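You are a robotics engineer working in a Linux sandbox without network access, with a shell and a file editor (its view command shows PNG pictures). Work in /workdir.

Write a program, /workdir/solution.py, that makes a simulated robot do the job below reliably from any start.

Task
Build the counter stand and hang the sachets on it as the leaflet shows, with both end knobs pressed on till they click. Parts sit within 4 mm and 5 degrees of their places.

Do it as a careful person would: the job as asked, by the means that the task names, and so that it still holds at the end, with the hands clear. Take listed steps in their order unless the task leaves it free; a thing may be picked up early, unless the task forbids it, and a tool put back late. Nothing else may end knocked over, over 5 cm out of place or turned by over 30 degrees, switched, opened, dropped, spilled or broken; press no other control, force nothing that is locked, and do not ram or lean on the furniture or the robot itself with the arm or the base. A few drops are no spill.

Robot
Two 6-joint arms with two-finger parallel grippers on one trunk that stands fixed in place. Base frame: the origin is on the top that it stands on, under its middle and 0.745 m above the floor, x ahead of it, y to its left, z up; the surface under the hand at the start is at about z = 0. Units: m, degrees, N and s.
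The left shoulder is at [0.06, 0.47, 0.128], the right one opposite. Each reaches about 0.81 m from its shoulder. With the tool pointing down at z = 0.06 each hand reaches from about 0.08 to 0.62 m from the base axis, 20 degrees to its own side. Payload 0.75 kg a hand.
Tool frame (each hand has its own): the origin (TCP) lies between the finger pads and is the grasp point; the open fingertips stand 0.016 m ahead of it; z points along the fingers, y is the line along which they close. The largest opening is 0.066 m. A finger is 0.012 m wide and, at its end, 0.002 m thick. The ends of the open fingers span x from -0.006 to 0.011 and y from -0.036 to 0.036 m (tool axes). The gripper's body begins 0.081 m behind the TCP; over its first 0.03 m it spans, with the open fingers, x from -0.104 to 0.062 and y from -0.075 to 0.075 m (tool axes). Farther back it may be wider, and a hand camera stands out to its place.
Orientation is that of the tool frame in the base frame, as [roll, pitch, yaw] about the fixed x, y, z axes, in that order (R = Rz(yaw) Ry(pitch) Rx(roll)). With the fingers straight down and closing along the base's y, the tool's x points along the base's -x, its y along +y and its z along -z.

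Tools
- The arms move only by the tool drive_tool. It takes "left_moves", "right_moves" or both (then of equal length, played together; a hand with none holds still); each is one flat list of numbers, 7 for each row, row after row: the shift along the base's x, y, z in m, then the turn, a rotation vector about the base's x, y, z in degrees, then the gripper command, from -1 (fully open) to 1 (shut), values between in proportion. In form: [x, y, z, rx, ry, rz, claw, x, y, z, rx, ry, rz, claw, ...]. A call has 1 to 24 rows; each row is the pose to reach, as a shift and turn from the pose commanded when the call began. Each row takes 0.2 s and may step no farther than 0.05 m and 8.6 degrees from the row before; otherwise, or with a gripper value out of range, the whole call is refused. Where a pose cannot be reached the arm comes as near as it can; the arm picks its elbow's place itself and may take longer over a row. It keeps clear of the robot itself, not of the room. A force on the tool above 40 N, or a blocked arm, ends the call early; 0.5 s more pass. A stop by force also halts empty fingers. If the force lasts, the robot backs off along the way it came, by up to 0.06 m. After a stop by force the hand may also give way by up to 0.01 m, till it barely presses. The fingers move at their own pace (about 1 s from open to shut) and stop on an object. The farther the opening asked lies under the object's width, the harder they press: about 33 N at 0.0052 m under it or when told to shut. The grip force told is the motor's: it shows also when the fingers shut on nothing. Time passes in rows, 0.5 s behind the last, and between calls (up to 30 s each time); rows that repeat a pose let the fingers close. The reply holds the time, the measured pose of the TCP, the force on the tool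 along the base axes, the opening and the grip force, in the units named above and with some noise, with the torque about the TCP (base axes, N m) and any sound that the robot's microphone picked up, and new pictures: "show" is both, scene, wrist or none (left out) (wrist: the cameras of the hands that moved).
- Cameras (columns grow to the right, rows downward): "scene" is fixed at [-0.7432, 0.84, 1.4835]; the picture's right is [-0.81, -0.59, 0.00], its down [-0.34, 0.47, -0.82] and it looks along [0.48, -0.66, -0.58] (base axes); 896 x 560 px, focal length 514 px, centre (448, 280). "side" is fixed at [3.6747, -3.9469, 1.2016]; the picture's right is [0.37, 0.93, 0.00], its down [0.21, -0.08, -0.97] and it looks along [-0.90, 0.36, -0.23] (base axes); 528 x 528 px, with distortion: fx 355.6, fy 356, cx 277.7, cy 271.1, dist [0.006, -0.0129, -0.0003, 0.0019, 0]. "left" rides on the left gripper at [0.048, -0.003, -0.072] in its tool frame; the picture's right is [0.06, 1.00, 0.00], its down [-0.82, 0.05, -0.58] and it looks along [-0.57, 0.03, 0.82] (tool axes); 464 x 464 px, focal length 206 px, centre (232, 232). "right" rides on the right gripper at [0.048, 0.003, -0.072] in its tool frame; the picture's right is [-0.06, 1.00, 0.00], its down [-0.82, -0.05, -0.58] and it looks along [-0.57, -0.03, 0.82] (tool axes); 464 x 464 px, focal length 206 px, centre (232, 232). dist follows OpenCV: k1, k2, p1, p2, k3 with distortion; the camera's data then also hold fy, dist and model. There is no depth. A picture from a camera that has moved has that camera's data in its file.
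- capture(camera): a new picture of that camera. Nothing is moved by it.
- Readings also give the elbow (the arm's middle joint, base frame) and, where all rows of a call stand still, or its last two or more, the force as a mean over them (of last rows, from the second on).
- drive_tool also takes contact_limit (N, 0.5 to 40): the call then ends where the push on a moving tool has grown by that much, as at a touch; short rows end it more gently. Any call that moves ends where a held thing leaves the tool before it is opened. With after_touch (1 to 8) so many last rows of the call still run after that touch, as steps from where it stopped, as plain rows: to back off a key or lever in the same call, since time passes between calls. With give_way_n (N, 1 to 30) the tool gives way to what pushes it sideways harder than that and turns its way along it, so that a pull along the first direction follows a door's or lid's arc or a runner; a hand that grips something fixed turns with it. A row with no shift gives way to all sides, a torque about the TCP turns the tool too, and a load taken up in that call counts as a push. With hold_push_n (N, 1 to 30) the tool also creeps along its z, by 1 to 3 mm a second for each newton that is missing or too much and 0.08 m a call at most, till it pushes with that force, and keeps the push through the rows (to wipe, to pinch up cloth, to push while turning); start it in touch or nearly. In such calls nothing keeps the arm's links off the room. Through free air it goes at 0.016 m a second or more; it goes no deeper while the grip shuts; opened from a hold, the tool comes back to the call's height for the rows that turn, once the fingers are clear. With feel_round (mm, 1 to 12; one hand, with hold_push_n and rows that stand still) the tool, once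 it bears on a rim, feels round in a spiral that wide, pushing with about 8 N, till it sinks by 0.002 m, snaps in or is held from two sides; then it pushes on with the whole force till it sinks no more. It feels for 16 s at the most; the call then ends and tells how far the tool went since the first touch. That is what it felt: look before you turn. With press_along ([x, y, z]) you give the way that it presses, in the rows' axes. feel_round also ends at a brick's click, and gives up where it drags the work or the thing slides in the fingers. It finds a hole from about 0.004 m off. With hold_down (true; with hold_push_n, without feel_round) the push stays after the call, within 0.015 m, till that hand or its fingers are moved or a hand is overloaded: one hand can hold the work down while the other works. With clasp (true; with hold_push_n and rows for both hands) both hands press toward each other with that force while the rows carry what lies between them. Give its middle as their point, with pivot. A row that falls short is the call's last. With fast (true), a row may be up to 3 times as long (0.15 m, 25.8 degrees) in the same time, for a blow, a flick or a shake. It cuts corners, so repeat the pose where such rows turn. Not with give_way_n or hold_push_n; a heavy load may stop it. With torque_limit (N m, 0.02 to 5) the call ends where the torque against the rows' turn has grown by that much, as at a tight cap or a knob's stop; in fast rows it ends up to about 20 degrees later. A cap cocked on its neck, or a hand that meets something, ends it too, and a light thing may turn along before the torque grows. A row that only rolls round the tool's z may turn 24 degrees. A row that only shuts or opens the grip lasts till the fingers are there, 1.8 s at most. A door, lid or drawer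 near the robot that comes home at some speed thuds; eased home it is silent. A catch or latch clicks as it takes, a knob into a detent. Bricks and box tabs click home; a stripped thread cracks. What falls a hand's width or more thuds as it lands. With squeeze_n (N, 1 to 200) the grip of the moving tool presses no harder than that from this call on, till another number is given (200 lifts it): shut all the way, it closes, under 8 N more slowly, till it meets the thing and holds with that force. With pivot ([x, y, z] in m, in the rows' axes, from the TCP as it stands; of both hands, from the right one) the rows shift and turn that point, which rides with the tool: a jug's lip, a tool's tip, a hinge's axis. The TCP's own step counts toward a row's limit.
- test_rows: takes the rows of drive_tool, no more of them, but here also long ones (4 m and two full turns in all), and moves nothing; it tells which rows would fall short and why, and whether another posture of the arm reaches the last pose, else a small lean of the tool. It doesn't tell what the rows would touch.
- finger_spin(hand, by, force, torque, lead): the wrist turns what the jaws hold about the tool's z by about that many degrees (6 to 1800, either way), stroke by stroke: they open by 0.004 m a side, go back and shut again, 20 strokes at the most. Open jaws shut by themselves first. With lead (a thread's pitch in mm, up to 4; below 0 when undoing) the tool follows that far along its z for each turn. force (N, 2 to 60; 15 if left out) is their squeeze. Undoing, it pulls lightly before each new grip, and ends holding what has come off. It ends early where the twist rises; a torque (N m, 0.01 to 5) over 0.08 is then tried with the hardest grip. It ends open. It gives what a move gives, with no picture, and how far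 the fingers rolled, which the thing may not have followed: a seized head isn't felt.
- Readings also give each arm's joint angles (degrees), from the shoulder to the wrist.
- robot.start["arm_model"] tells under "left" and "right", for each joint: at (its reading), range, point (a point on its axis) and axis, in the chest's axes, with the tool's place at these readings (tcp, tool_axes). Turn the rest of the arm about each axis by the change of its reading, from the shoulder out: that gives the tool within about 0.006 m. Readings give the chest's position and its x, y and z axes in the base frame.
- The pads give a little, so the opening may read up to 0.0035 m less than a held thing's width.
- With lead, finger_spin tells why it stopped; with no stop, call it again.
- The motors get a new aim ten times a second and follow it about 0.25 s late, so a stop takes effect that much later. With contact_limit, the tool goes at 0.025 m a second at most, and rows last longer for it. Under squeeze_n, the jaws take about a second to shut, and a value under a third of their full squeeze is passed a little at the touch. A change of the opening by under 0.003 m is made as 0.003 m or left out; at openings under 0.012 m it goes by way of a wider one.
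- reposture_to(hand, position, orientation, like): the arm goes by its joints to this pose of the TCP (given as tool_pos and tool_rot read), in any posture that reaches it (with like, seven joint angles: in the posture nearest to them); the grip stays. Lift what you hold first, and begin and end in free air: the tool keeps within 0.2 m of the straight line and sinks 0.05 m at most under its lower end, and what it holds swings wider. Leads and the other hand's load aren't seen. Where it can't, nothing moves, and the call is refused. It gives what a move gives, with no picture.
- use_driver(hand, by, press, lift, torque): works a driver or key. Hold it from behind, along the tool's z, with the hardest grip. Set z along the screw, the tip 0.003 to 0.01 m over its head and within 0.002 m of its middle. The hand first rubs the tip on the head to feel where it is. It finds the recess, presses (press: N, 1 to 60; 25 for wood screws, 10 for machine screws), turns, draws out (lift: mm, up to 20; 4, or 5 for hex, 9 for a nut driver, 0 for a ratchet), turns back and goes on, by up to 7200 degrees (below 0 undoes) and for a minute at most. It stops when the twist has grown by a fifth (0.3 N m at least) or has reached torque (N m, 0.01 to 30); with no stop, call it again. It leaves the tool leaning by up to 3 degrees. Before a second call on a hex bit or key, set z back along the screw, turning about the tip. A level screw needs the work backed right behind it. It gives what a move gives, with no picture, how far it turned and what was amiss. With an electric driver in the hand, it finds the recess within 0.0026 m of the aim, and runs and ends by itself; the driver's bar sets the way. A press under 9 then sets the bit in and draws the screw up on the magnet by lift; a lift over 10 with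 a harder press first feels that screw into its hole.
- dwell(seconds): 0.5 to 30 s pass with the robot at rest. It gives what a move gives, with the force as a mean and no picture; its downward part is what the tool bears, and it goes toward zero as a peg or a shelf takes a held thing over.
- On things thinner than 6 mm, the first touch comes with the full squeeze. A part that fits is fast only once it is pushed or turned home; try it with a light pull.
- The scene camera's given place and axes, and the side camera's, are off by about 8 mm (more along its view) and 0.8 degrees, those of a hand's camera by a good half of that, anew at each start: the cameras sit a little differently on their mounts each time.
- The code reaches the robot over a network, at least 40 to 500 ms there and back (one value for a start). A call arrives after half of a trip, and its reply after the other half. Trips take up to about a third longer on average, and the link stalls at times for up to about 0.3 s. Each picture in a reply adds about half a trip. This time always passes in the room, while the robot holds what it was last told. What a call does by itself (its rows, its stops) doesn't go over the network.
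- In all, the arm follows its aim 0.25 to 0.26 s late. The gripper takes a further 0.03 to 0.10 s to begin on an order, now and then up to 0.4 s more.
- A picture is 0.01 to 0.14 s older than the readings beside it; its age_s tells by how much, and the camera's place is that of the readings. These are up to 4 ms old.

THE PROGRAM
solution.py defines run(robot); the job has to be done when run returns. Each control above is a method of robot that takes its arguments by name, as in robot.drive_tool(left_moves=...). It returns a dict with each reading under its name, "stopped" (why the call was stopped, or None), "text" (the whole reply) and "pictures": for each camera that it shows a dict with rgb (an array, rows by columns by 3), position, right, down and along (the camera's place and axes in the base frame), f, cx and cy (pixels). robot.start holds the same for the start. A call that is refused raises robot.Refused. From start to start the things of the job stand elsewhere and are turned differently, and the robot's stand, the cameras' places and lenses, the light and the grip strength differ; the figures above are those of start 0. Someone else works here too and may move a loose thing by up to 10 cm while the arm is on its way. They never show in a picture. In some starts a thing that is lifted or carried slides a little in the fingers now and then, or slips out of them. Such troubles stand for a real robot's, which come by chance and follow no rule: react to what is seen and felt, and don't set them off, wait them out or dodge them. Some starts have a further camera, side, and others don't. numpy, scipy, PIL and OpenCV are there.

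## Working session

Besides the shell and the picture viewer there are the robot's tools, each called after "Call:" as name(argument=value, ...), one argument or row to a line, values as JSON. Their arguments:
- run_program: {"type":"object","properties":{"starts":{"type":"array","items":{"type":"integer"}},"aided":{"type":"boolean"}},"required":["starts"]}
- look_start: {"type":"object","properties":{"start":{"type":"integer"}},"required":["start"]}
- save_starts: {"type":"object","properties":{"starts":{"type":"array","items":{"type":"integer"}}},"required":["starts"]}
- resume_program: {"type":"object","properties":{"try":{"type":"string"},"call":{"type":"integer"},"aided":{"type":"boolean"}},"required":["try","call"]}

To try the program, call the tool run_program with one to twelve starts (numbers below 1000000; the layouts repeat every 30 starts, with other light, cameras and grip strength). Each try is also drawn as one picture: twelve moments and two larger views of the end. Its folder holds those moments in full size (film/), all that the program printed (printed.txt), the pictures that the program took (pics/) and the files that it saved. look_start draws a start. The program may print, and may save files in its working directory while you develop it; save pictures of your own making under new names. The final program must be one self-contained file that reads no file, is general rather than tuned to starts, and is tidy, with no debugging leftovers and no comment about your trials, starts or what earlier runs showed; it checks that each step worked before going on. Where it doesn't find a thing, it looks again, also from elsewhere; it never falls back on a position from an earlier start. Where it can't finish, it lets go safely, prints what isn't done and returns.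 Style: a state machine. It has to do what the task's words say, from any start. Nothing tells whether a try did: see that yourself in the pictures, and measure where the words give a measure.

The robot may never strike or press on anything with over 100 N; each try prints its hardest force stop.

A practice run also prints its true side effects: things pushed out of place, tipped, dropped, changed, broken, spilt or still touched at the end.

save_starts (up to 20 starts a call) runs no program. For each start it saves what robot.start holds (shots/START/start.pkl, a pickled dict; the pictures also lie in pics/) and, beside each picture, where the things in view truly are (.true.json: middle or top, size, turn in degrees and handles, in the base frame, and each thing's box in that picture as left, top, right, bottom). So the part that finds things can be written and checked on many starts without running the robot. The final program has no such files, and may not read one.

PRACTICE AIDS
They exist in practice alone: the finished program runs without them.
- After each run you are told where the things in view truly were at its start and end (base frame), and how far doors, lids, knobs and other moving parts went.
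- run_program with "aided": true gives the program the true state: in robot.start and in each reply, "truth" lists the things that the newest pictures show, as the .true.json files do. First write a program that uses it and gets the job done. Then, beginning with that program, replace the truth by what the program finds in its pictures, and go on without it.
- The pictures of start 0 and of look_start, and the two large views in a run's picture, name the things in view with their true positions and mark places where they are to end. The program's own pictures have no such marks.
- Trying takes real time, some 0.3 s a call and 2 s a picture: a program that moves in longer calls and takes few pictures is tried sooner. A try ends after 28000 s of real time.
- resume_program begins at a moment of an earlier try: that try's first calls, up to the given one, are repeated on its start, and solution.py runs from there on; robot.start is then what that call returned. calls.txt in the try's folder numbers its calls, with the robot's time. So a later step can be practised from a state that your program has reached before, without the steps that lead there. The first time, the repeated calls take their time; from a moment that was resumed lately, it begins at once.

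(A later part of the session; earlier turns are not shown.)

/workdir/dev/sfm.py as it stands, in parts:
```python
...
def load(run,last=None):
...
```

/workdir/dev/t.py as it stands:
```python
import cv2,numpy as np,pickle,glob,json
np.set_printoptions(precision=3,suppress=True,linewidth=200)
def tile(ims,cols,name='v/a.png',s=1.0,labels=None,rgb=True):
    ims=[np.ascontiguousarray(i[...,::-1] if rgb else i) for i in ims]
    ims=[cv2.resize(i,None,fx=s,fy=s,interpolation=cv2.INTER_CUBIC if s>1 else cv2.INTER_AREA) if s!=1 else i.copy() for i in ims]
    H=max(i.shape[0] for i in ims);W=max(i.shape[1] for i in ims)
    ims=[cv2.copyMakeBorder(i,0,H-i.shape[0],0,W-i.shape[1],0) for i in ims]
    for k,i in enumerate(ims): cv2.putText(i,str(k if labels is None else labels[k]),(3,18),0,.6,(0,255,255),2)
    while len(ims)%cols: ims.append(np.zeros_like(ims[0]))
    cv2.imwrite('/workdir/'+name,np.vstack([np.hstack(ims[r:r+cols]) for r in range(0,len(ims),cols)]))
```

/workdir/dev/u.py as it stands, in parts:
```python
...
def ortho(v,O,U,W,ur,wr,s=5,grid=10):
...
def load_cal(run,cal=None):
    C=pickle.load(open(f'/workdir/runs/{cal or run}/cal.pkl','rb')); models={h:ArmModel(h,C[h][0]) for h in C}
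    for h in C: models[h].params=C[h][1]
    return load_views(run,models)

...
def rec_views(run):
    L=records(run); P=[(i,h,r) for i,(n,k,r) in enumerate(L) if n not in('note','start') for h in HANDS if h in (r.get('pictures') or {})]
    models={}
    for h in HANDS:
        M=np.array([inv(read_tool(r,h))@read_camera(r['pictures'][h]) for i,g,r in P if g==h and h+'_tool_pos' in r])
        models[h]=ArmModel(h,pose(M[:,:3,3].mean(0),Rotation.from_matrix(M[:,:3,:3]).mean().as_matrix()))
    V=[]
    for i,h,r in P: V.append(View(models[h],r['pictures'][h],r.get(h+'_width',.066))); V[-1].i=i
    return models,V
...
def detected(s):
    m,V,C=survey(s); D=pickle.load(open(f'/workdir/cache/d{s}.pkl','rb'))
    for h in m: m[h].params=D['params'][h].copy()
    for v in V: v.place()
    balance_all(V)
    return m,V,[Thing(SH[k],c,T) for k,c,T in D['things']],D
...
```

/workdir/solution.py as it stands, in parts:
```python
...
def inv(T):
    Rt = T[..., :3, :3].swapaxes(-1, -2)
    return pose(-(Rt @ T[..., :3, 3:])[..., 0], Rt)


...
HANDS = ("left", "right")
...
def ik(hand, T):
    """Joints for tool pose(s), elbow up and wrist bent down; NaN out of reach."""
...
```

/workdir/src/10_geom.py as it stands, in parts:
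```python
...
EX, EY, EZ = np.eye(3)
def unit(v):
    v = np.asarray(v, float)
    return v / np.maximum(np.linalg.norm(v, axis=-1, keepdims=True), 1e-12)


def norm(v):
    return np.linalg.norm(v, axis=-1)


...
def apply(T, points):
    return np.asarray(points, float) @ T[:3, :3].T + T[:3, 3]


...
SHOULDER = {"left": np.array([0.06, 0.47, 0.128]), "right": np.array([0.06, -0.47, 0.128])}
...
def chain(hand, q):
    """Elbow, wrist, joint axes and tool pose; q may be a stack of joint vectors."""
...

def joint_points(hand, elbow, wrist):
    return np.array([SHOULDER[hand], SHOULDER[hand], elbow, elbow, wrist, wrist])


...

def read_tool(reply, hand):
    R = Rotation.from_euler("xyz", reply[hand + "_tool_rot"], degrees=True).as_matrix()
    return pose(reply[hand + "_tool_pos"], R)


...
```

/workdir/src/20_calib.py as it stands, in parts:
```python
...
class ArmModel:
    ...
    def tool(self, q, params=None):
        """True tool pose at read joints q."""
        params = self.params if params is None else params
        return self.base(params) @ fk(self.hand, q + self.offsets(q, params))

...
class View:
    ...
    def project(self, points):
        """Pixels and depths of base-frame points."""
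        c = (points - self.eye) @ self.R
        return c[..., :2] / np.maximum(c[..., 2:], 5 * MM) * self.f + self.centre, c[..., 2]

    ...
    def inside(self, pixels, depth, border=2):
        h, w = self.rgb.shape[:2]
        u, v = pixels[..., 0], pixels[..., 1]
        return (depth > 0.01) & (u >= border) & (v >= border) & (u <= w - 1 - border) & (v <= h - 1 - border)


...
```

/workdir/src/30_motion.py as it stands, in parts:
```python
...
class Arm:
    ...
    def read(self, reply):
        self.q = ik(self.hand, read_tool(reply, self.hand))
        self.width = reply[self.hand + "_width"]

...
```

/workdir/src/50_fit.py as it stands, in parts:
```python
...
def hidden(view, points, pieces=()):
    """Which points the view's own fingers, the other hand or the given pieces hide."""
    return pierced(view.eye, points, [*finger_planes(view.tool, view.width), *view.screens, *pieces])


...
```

View /workdir/v/a.png

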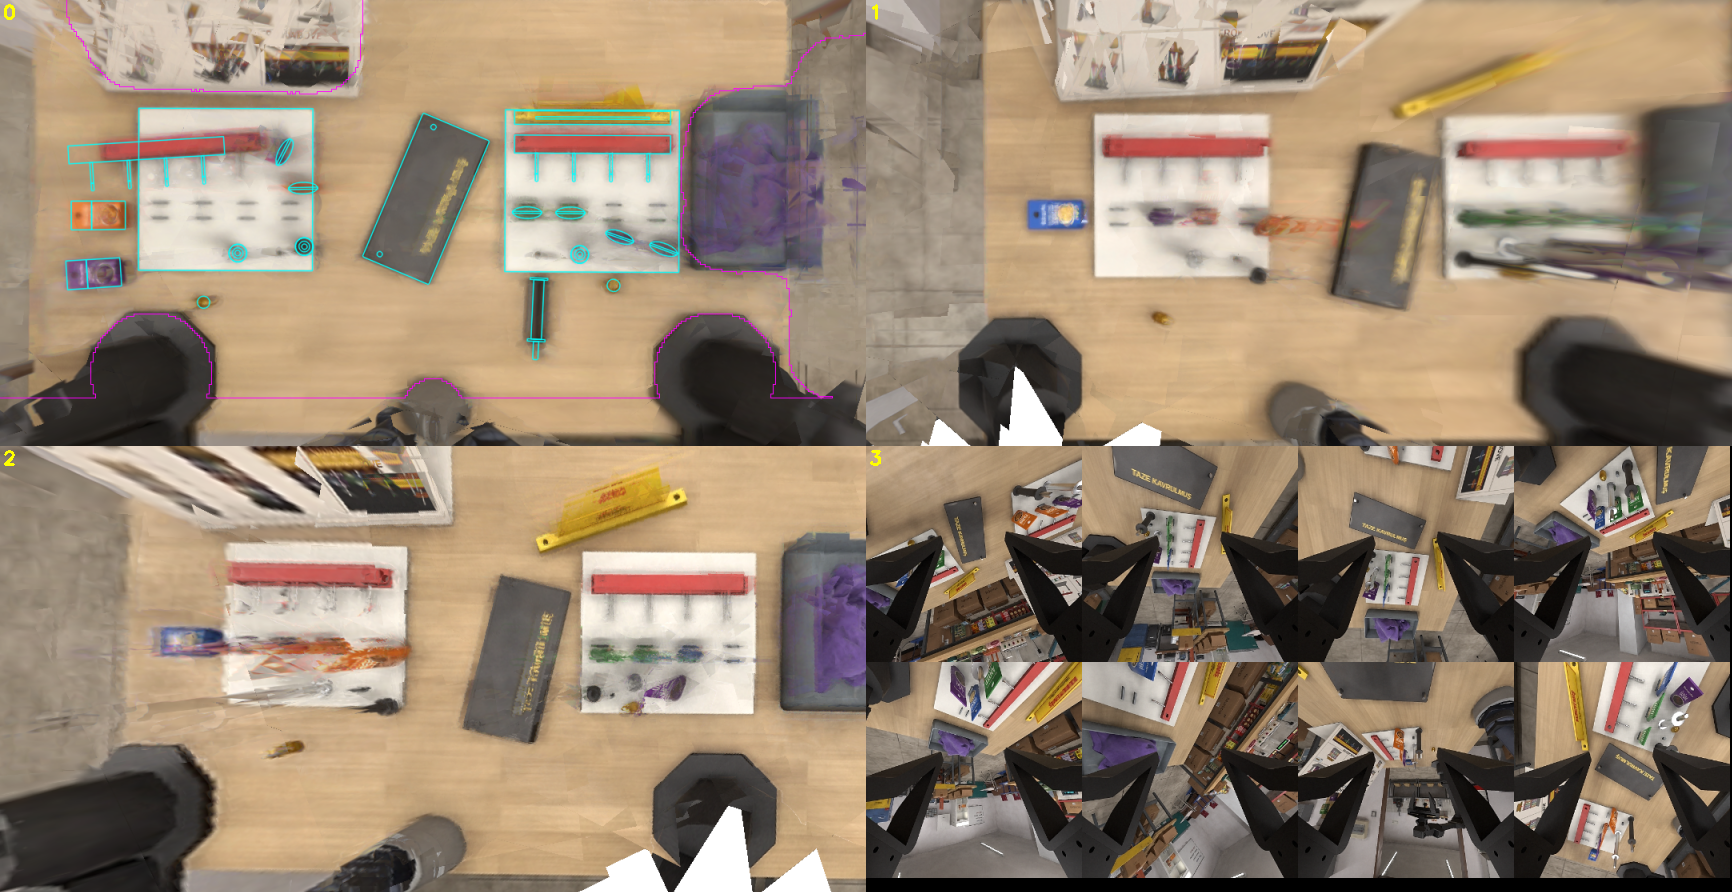

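```bash
cd /workdir
cat > /tmp/h.py <<'E'
exec(open('dev/u.py').read())
ims=[];lab=[]
for s in (0,1,3,4,6,7,8,9,11,16,21,32):
    m,V,K,D=detected(s)
    for h in HANDS:
        W=[v for v in V if v.hand==h]; v=W[0]; im=np.uint8(np.percentile([np.clip(w.rgb*w.gain,0,255) for w in W],70,axis=0)); v.rgb=im
        # plane of the inner finger faces seen from the camera
        for side in (1,-1):
            ims.append(ortho(v,apply(v.tool,(0,side*.033,0)),v.tool[:3,2],v.tool[:3,0],(0,26),(-13,13),6,5))
            lab.append('%d%s'%(s,h[0]) if side==1 else '')
tile(ims,12,labels=lab)
E
python /tmp/h.py
```

```text
(no output)
```

View /workdir/v/a.png

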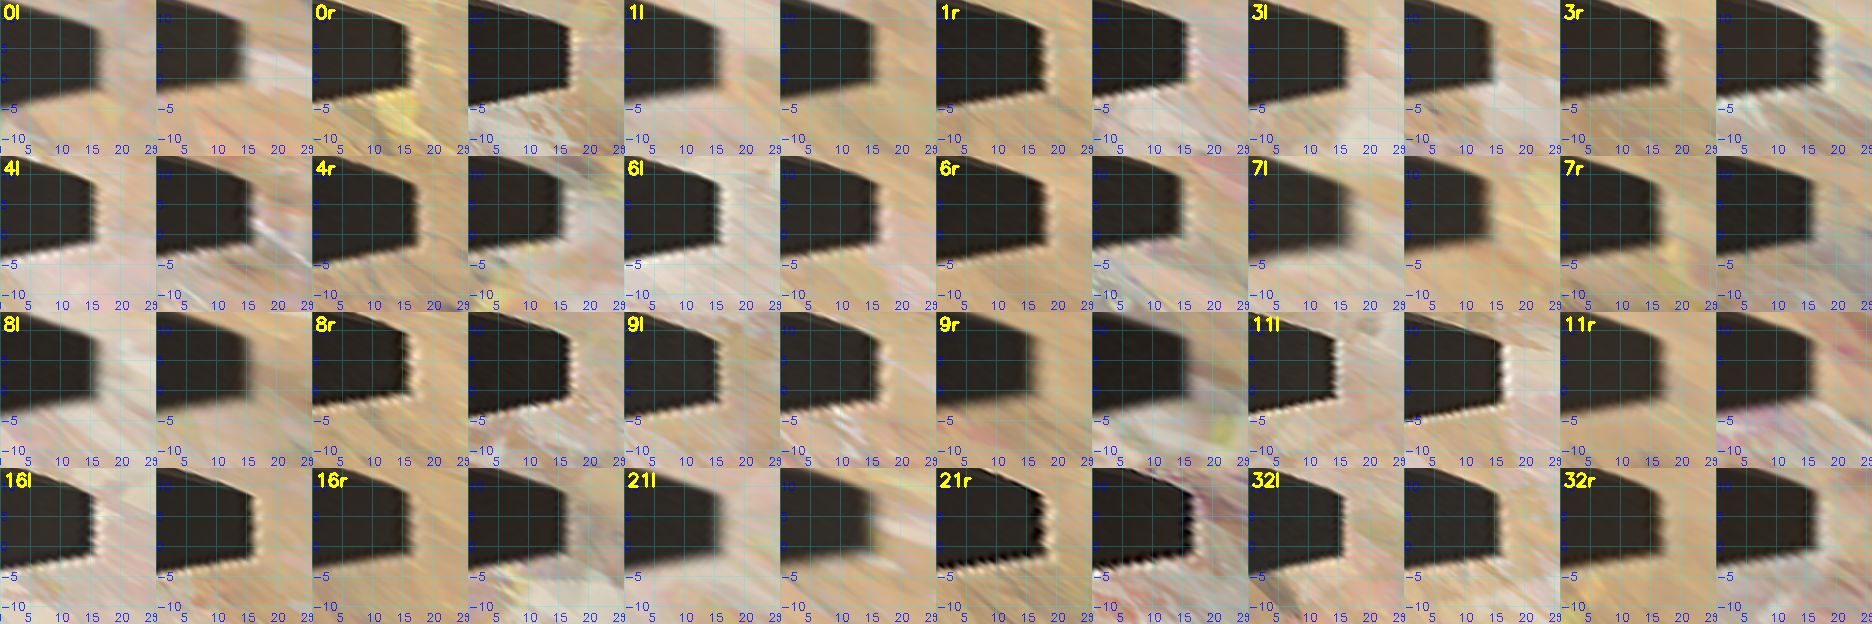

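```bash
cd /workdir && cat > /tmp/h.py <<'E'
exec(open('dev/u.py').read())
ims=[]
m,V=load_cal('007_start17')
# the other hand seen from a camera: silhouettes on its tool planes
m,V,K,D=detected(11)
L=[]
for k in range(0,24,2):
    for a,b in ((V[k],V[k+1]),(V[k+1],V[k])):
        p=apply(b.tool,(0,0,-.06)); px,z=a.project(p)
        if a.inside(px,z,40) and not hidden(a,p[None])[0]: L.append((abs(unit(p-a.eye)@b.tool[:3,1]),norm(p-a.eye),a,b))
print([(round(l[0],2),round(l[1],2)) for l in L])
v=V[0]; v.rgb=np.uint8(255*(np.percentile([np.clip(w.rgb*w.gain,0,255) for w in V[0::2]],70,axis=0)/255)**.5)
ims.append(ortho(v,apply(v.tool,(0,.033,0)),v.tool[:3,2],v.tool[:3,0],(-80,25),(-45,45),7))
tile(ims,2)
E
python /tmp/h.py
```

```text
[(np.float64(0.15), np.float64(0.49)), (np.float64(0.18), np.float64(0.5)), (np.float64(0.36), np.float64(1.08)), (np.float64(0.31), np.float64(1.09))]
```

View /workdir/v/a.png

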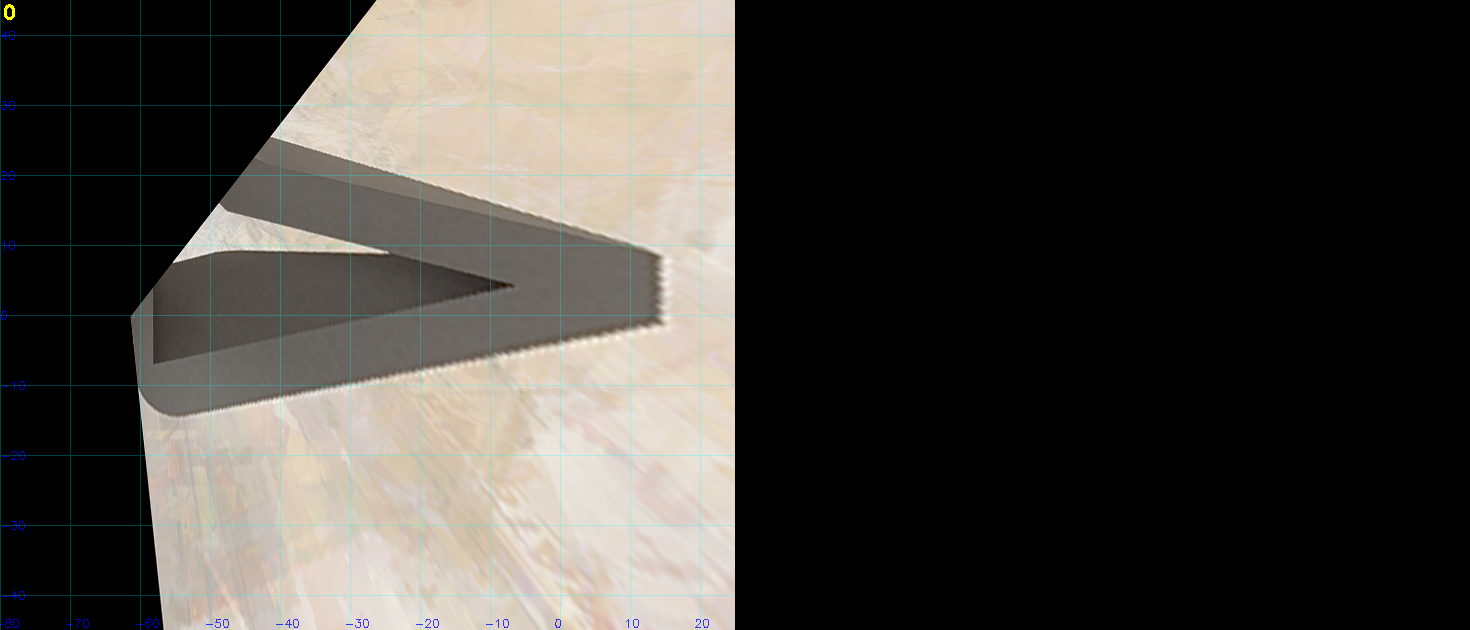

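```bash
cd /workdir && cat > /tmp/h.py <<'E'
exec(open('dev/u.py').read())
m,V=load_cal('007_start17'); LOG=pickle.load(open('runs/007_start17/log.pkl','rb')); L=[]
for a in V:
    o=HANDS[1-HANDS.index(a.hand)]; r=[x[2] for x in LOG[:a.i+1] if o+'_tool_pos' in x[2]][-1]
    T=m[o].tool(ik(o,read_tool(r,o))); p=apply(T,(0,0,-.06)); px,z=a.project(p)
    if a.inside(px,z,40) and not hidden(a,p[None])[0] and norm(p-a.eye)<.32: L.append((np.abs(unit(p-a.eye)@T[:3,:3]),norm(p-a.eye),a,T,r[o+'_width']))
print([(l[0].round(1).tolist(),round(l[1],2)) for l in L]); ims=[]
for k in (1,0):
    for d,_,v,T,w in sorted(L,key=lambda l:-l[0][k])[:2]:
        v.rgb=np.uint8(255*(v.rgb/255)**.5); e=apply(inv(T),v.eye)
        O=(0,np.sign(e[1])*(w/2+.008),0) if k==1 else (0,0,0)
        ims.append(ortho(v,apply(T,O),T[:3,2],T[:3,1-k],(-170,30),(-130,90),3.5,20)); print(k,e,w)
tile(ims,2,s=.85)
E
python /tmp/h.py
```

```text
[]Traceback (most recent call last):
  File "/tmp/h.py", line 13, in <module>
    tile(ims,2,s=.85)
    ~~~~^^^^^^^^^^^^^
  File "<string>", line 6, in tile
ValueError: max() iterable argument is empty
```

View /workdir/v/a.png

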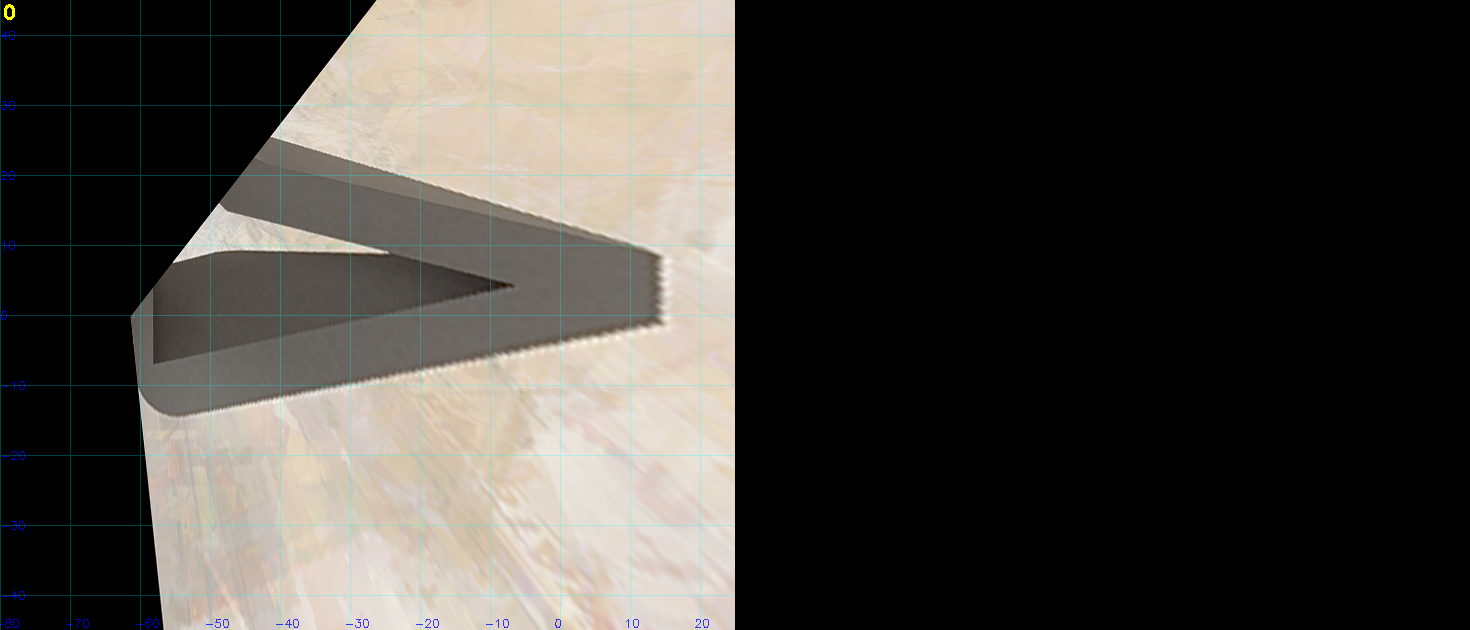

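```bash
cd /workdir
python - <<'E'
s=open('src/10_geom.py').read()
i=s.index('def joint_points'); j=s.index('def read_tool')
s=s[:i]+'''def moments(hand, q, loads):
    """The joint torques of forces (last joint that bears it, force, place), given the arm's points."""
    elbow, wrist, axes, tool = chain(hand, q)
    shoulder = SHOULDER[hand] + 0 * elbow
    points = np.stack([shoulder, shoulder, elbow, elbow, wrist, wrist], -2)
    return sum((np.arange(6) <= last) * np.sum(axes * np.cross(at[..., None, :] - points, force), -1)
               for last, force, at in loads(shoulder, elbow, wrist, tool))


def gravity_torque(hand, q, load=0.0):
    """What the joints must give to bear the arm and a load at the TCP (kg)."""
    return moments(hand, q, lambda shoulder, elbow, wrist, tool: [
        (1, 0.8 * 9.8 * EZ, 0.4 * shoulder + 0.6 * elbow), (2, 0.6 * 9.8 * EZ, 0.55 * elbow + 0.45 * wrist),
        (5, 0.75 * 9.8 * EZ, tool[..., :3, :] @ (-0.012, 0, -0.125, 1)), (5, load * 9.8 * EZ, tool[..., :3, 3])])


def push_torque(hand, q, force):
    """What the joints must give for the TCP to push with a force."""
    return moments(hand, q, lambda shoulder, elbow, wrist, tool: [(5, force, tool[..., :3, 3])])


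'''+s[j:]
open('/tmp/g_new.py','w').write(s)
E
python - <<'E'
import numpy as np
a={};b={}
exec(open('/workdir/src/10_geom.py').read(),a); exec(open('/tmp/g_new.py').read(),b)
q=np.array([-.5,.2,1.2,.3,.9,.4]); print(a['gravity_torque']('left',q,.2),b['gravity_torque']('left',np.array([q,q]),.2)[0])
E
```

```text
[ 0.          6.63332867  4.28655755 -0.16749642  0.72689924  0.04833084] [ 0.         -6.63332867 -4.28655755  0.16749642 -0.72689924 -0.04833084]
```

```bash
cd /workdir; ls; wc -l src/*.py dev/*
```

```text
__pycache__
cache
dev
pics
runs
shots
solution.py
src
start0
v
  198 src/10_geom.py
  225 src/20_calib.py
  156 src/30_motion.py
  181 src/40_shapes.py
  202 src/50_fit.py
  286 src/55_detect.py
   12 dev/build.sh
    9 dev/cache.py
   13 dev/e_survey.py
   79 dev/ex.py
   55 dev/fit.py
   17 dev/fr.py
   14 dev/rec.py
   66 dev/sfm.py
   10 dev/t.py
  114 dev/u.py
 1637 total
```

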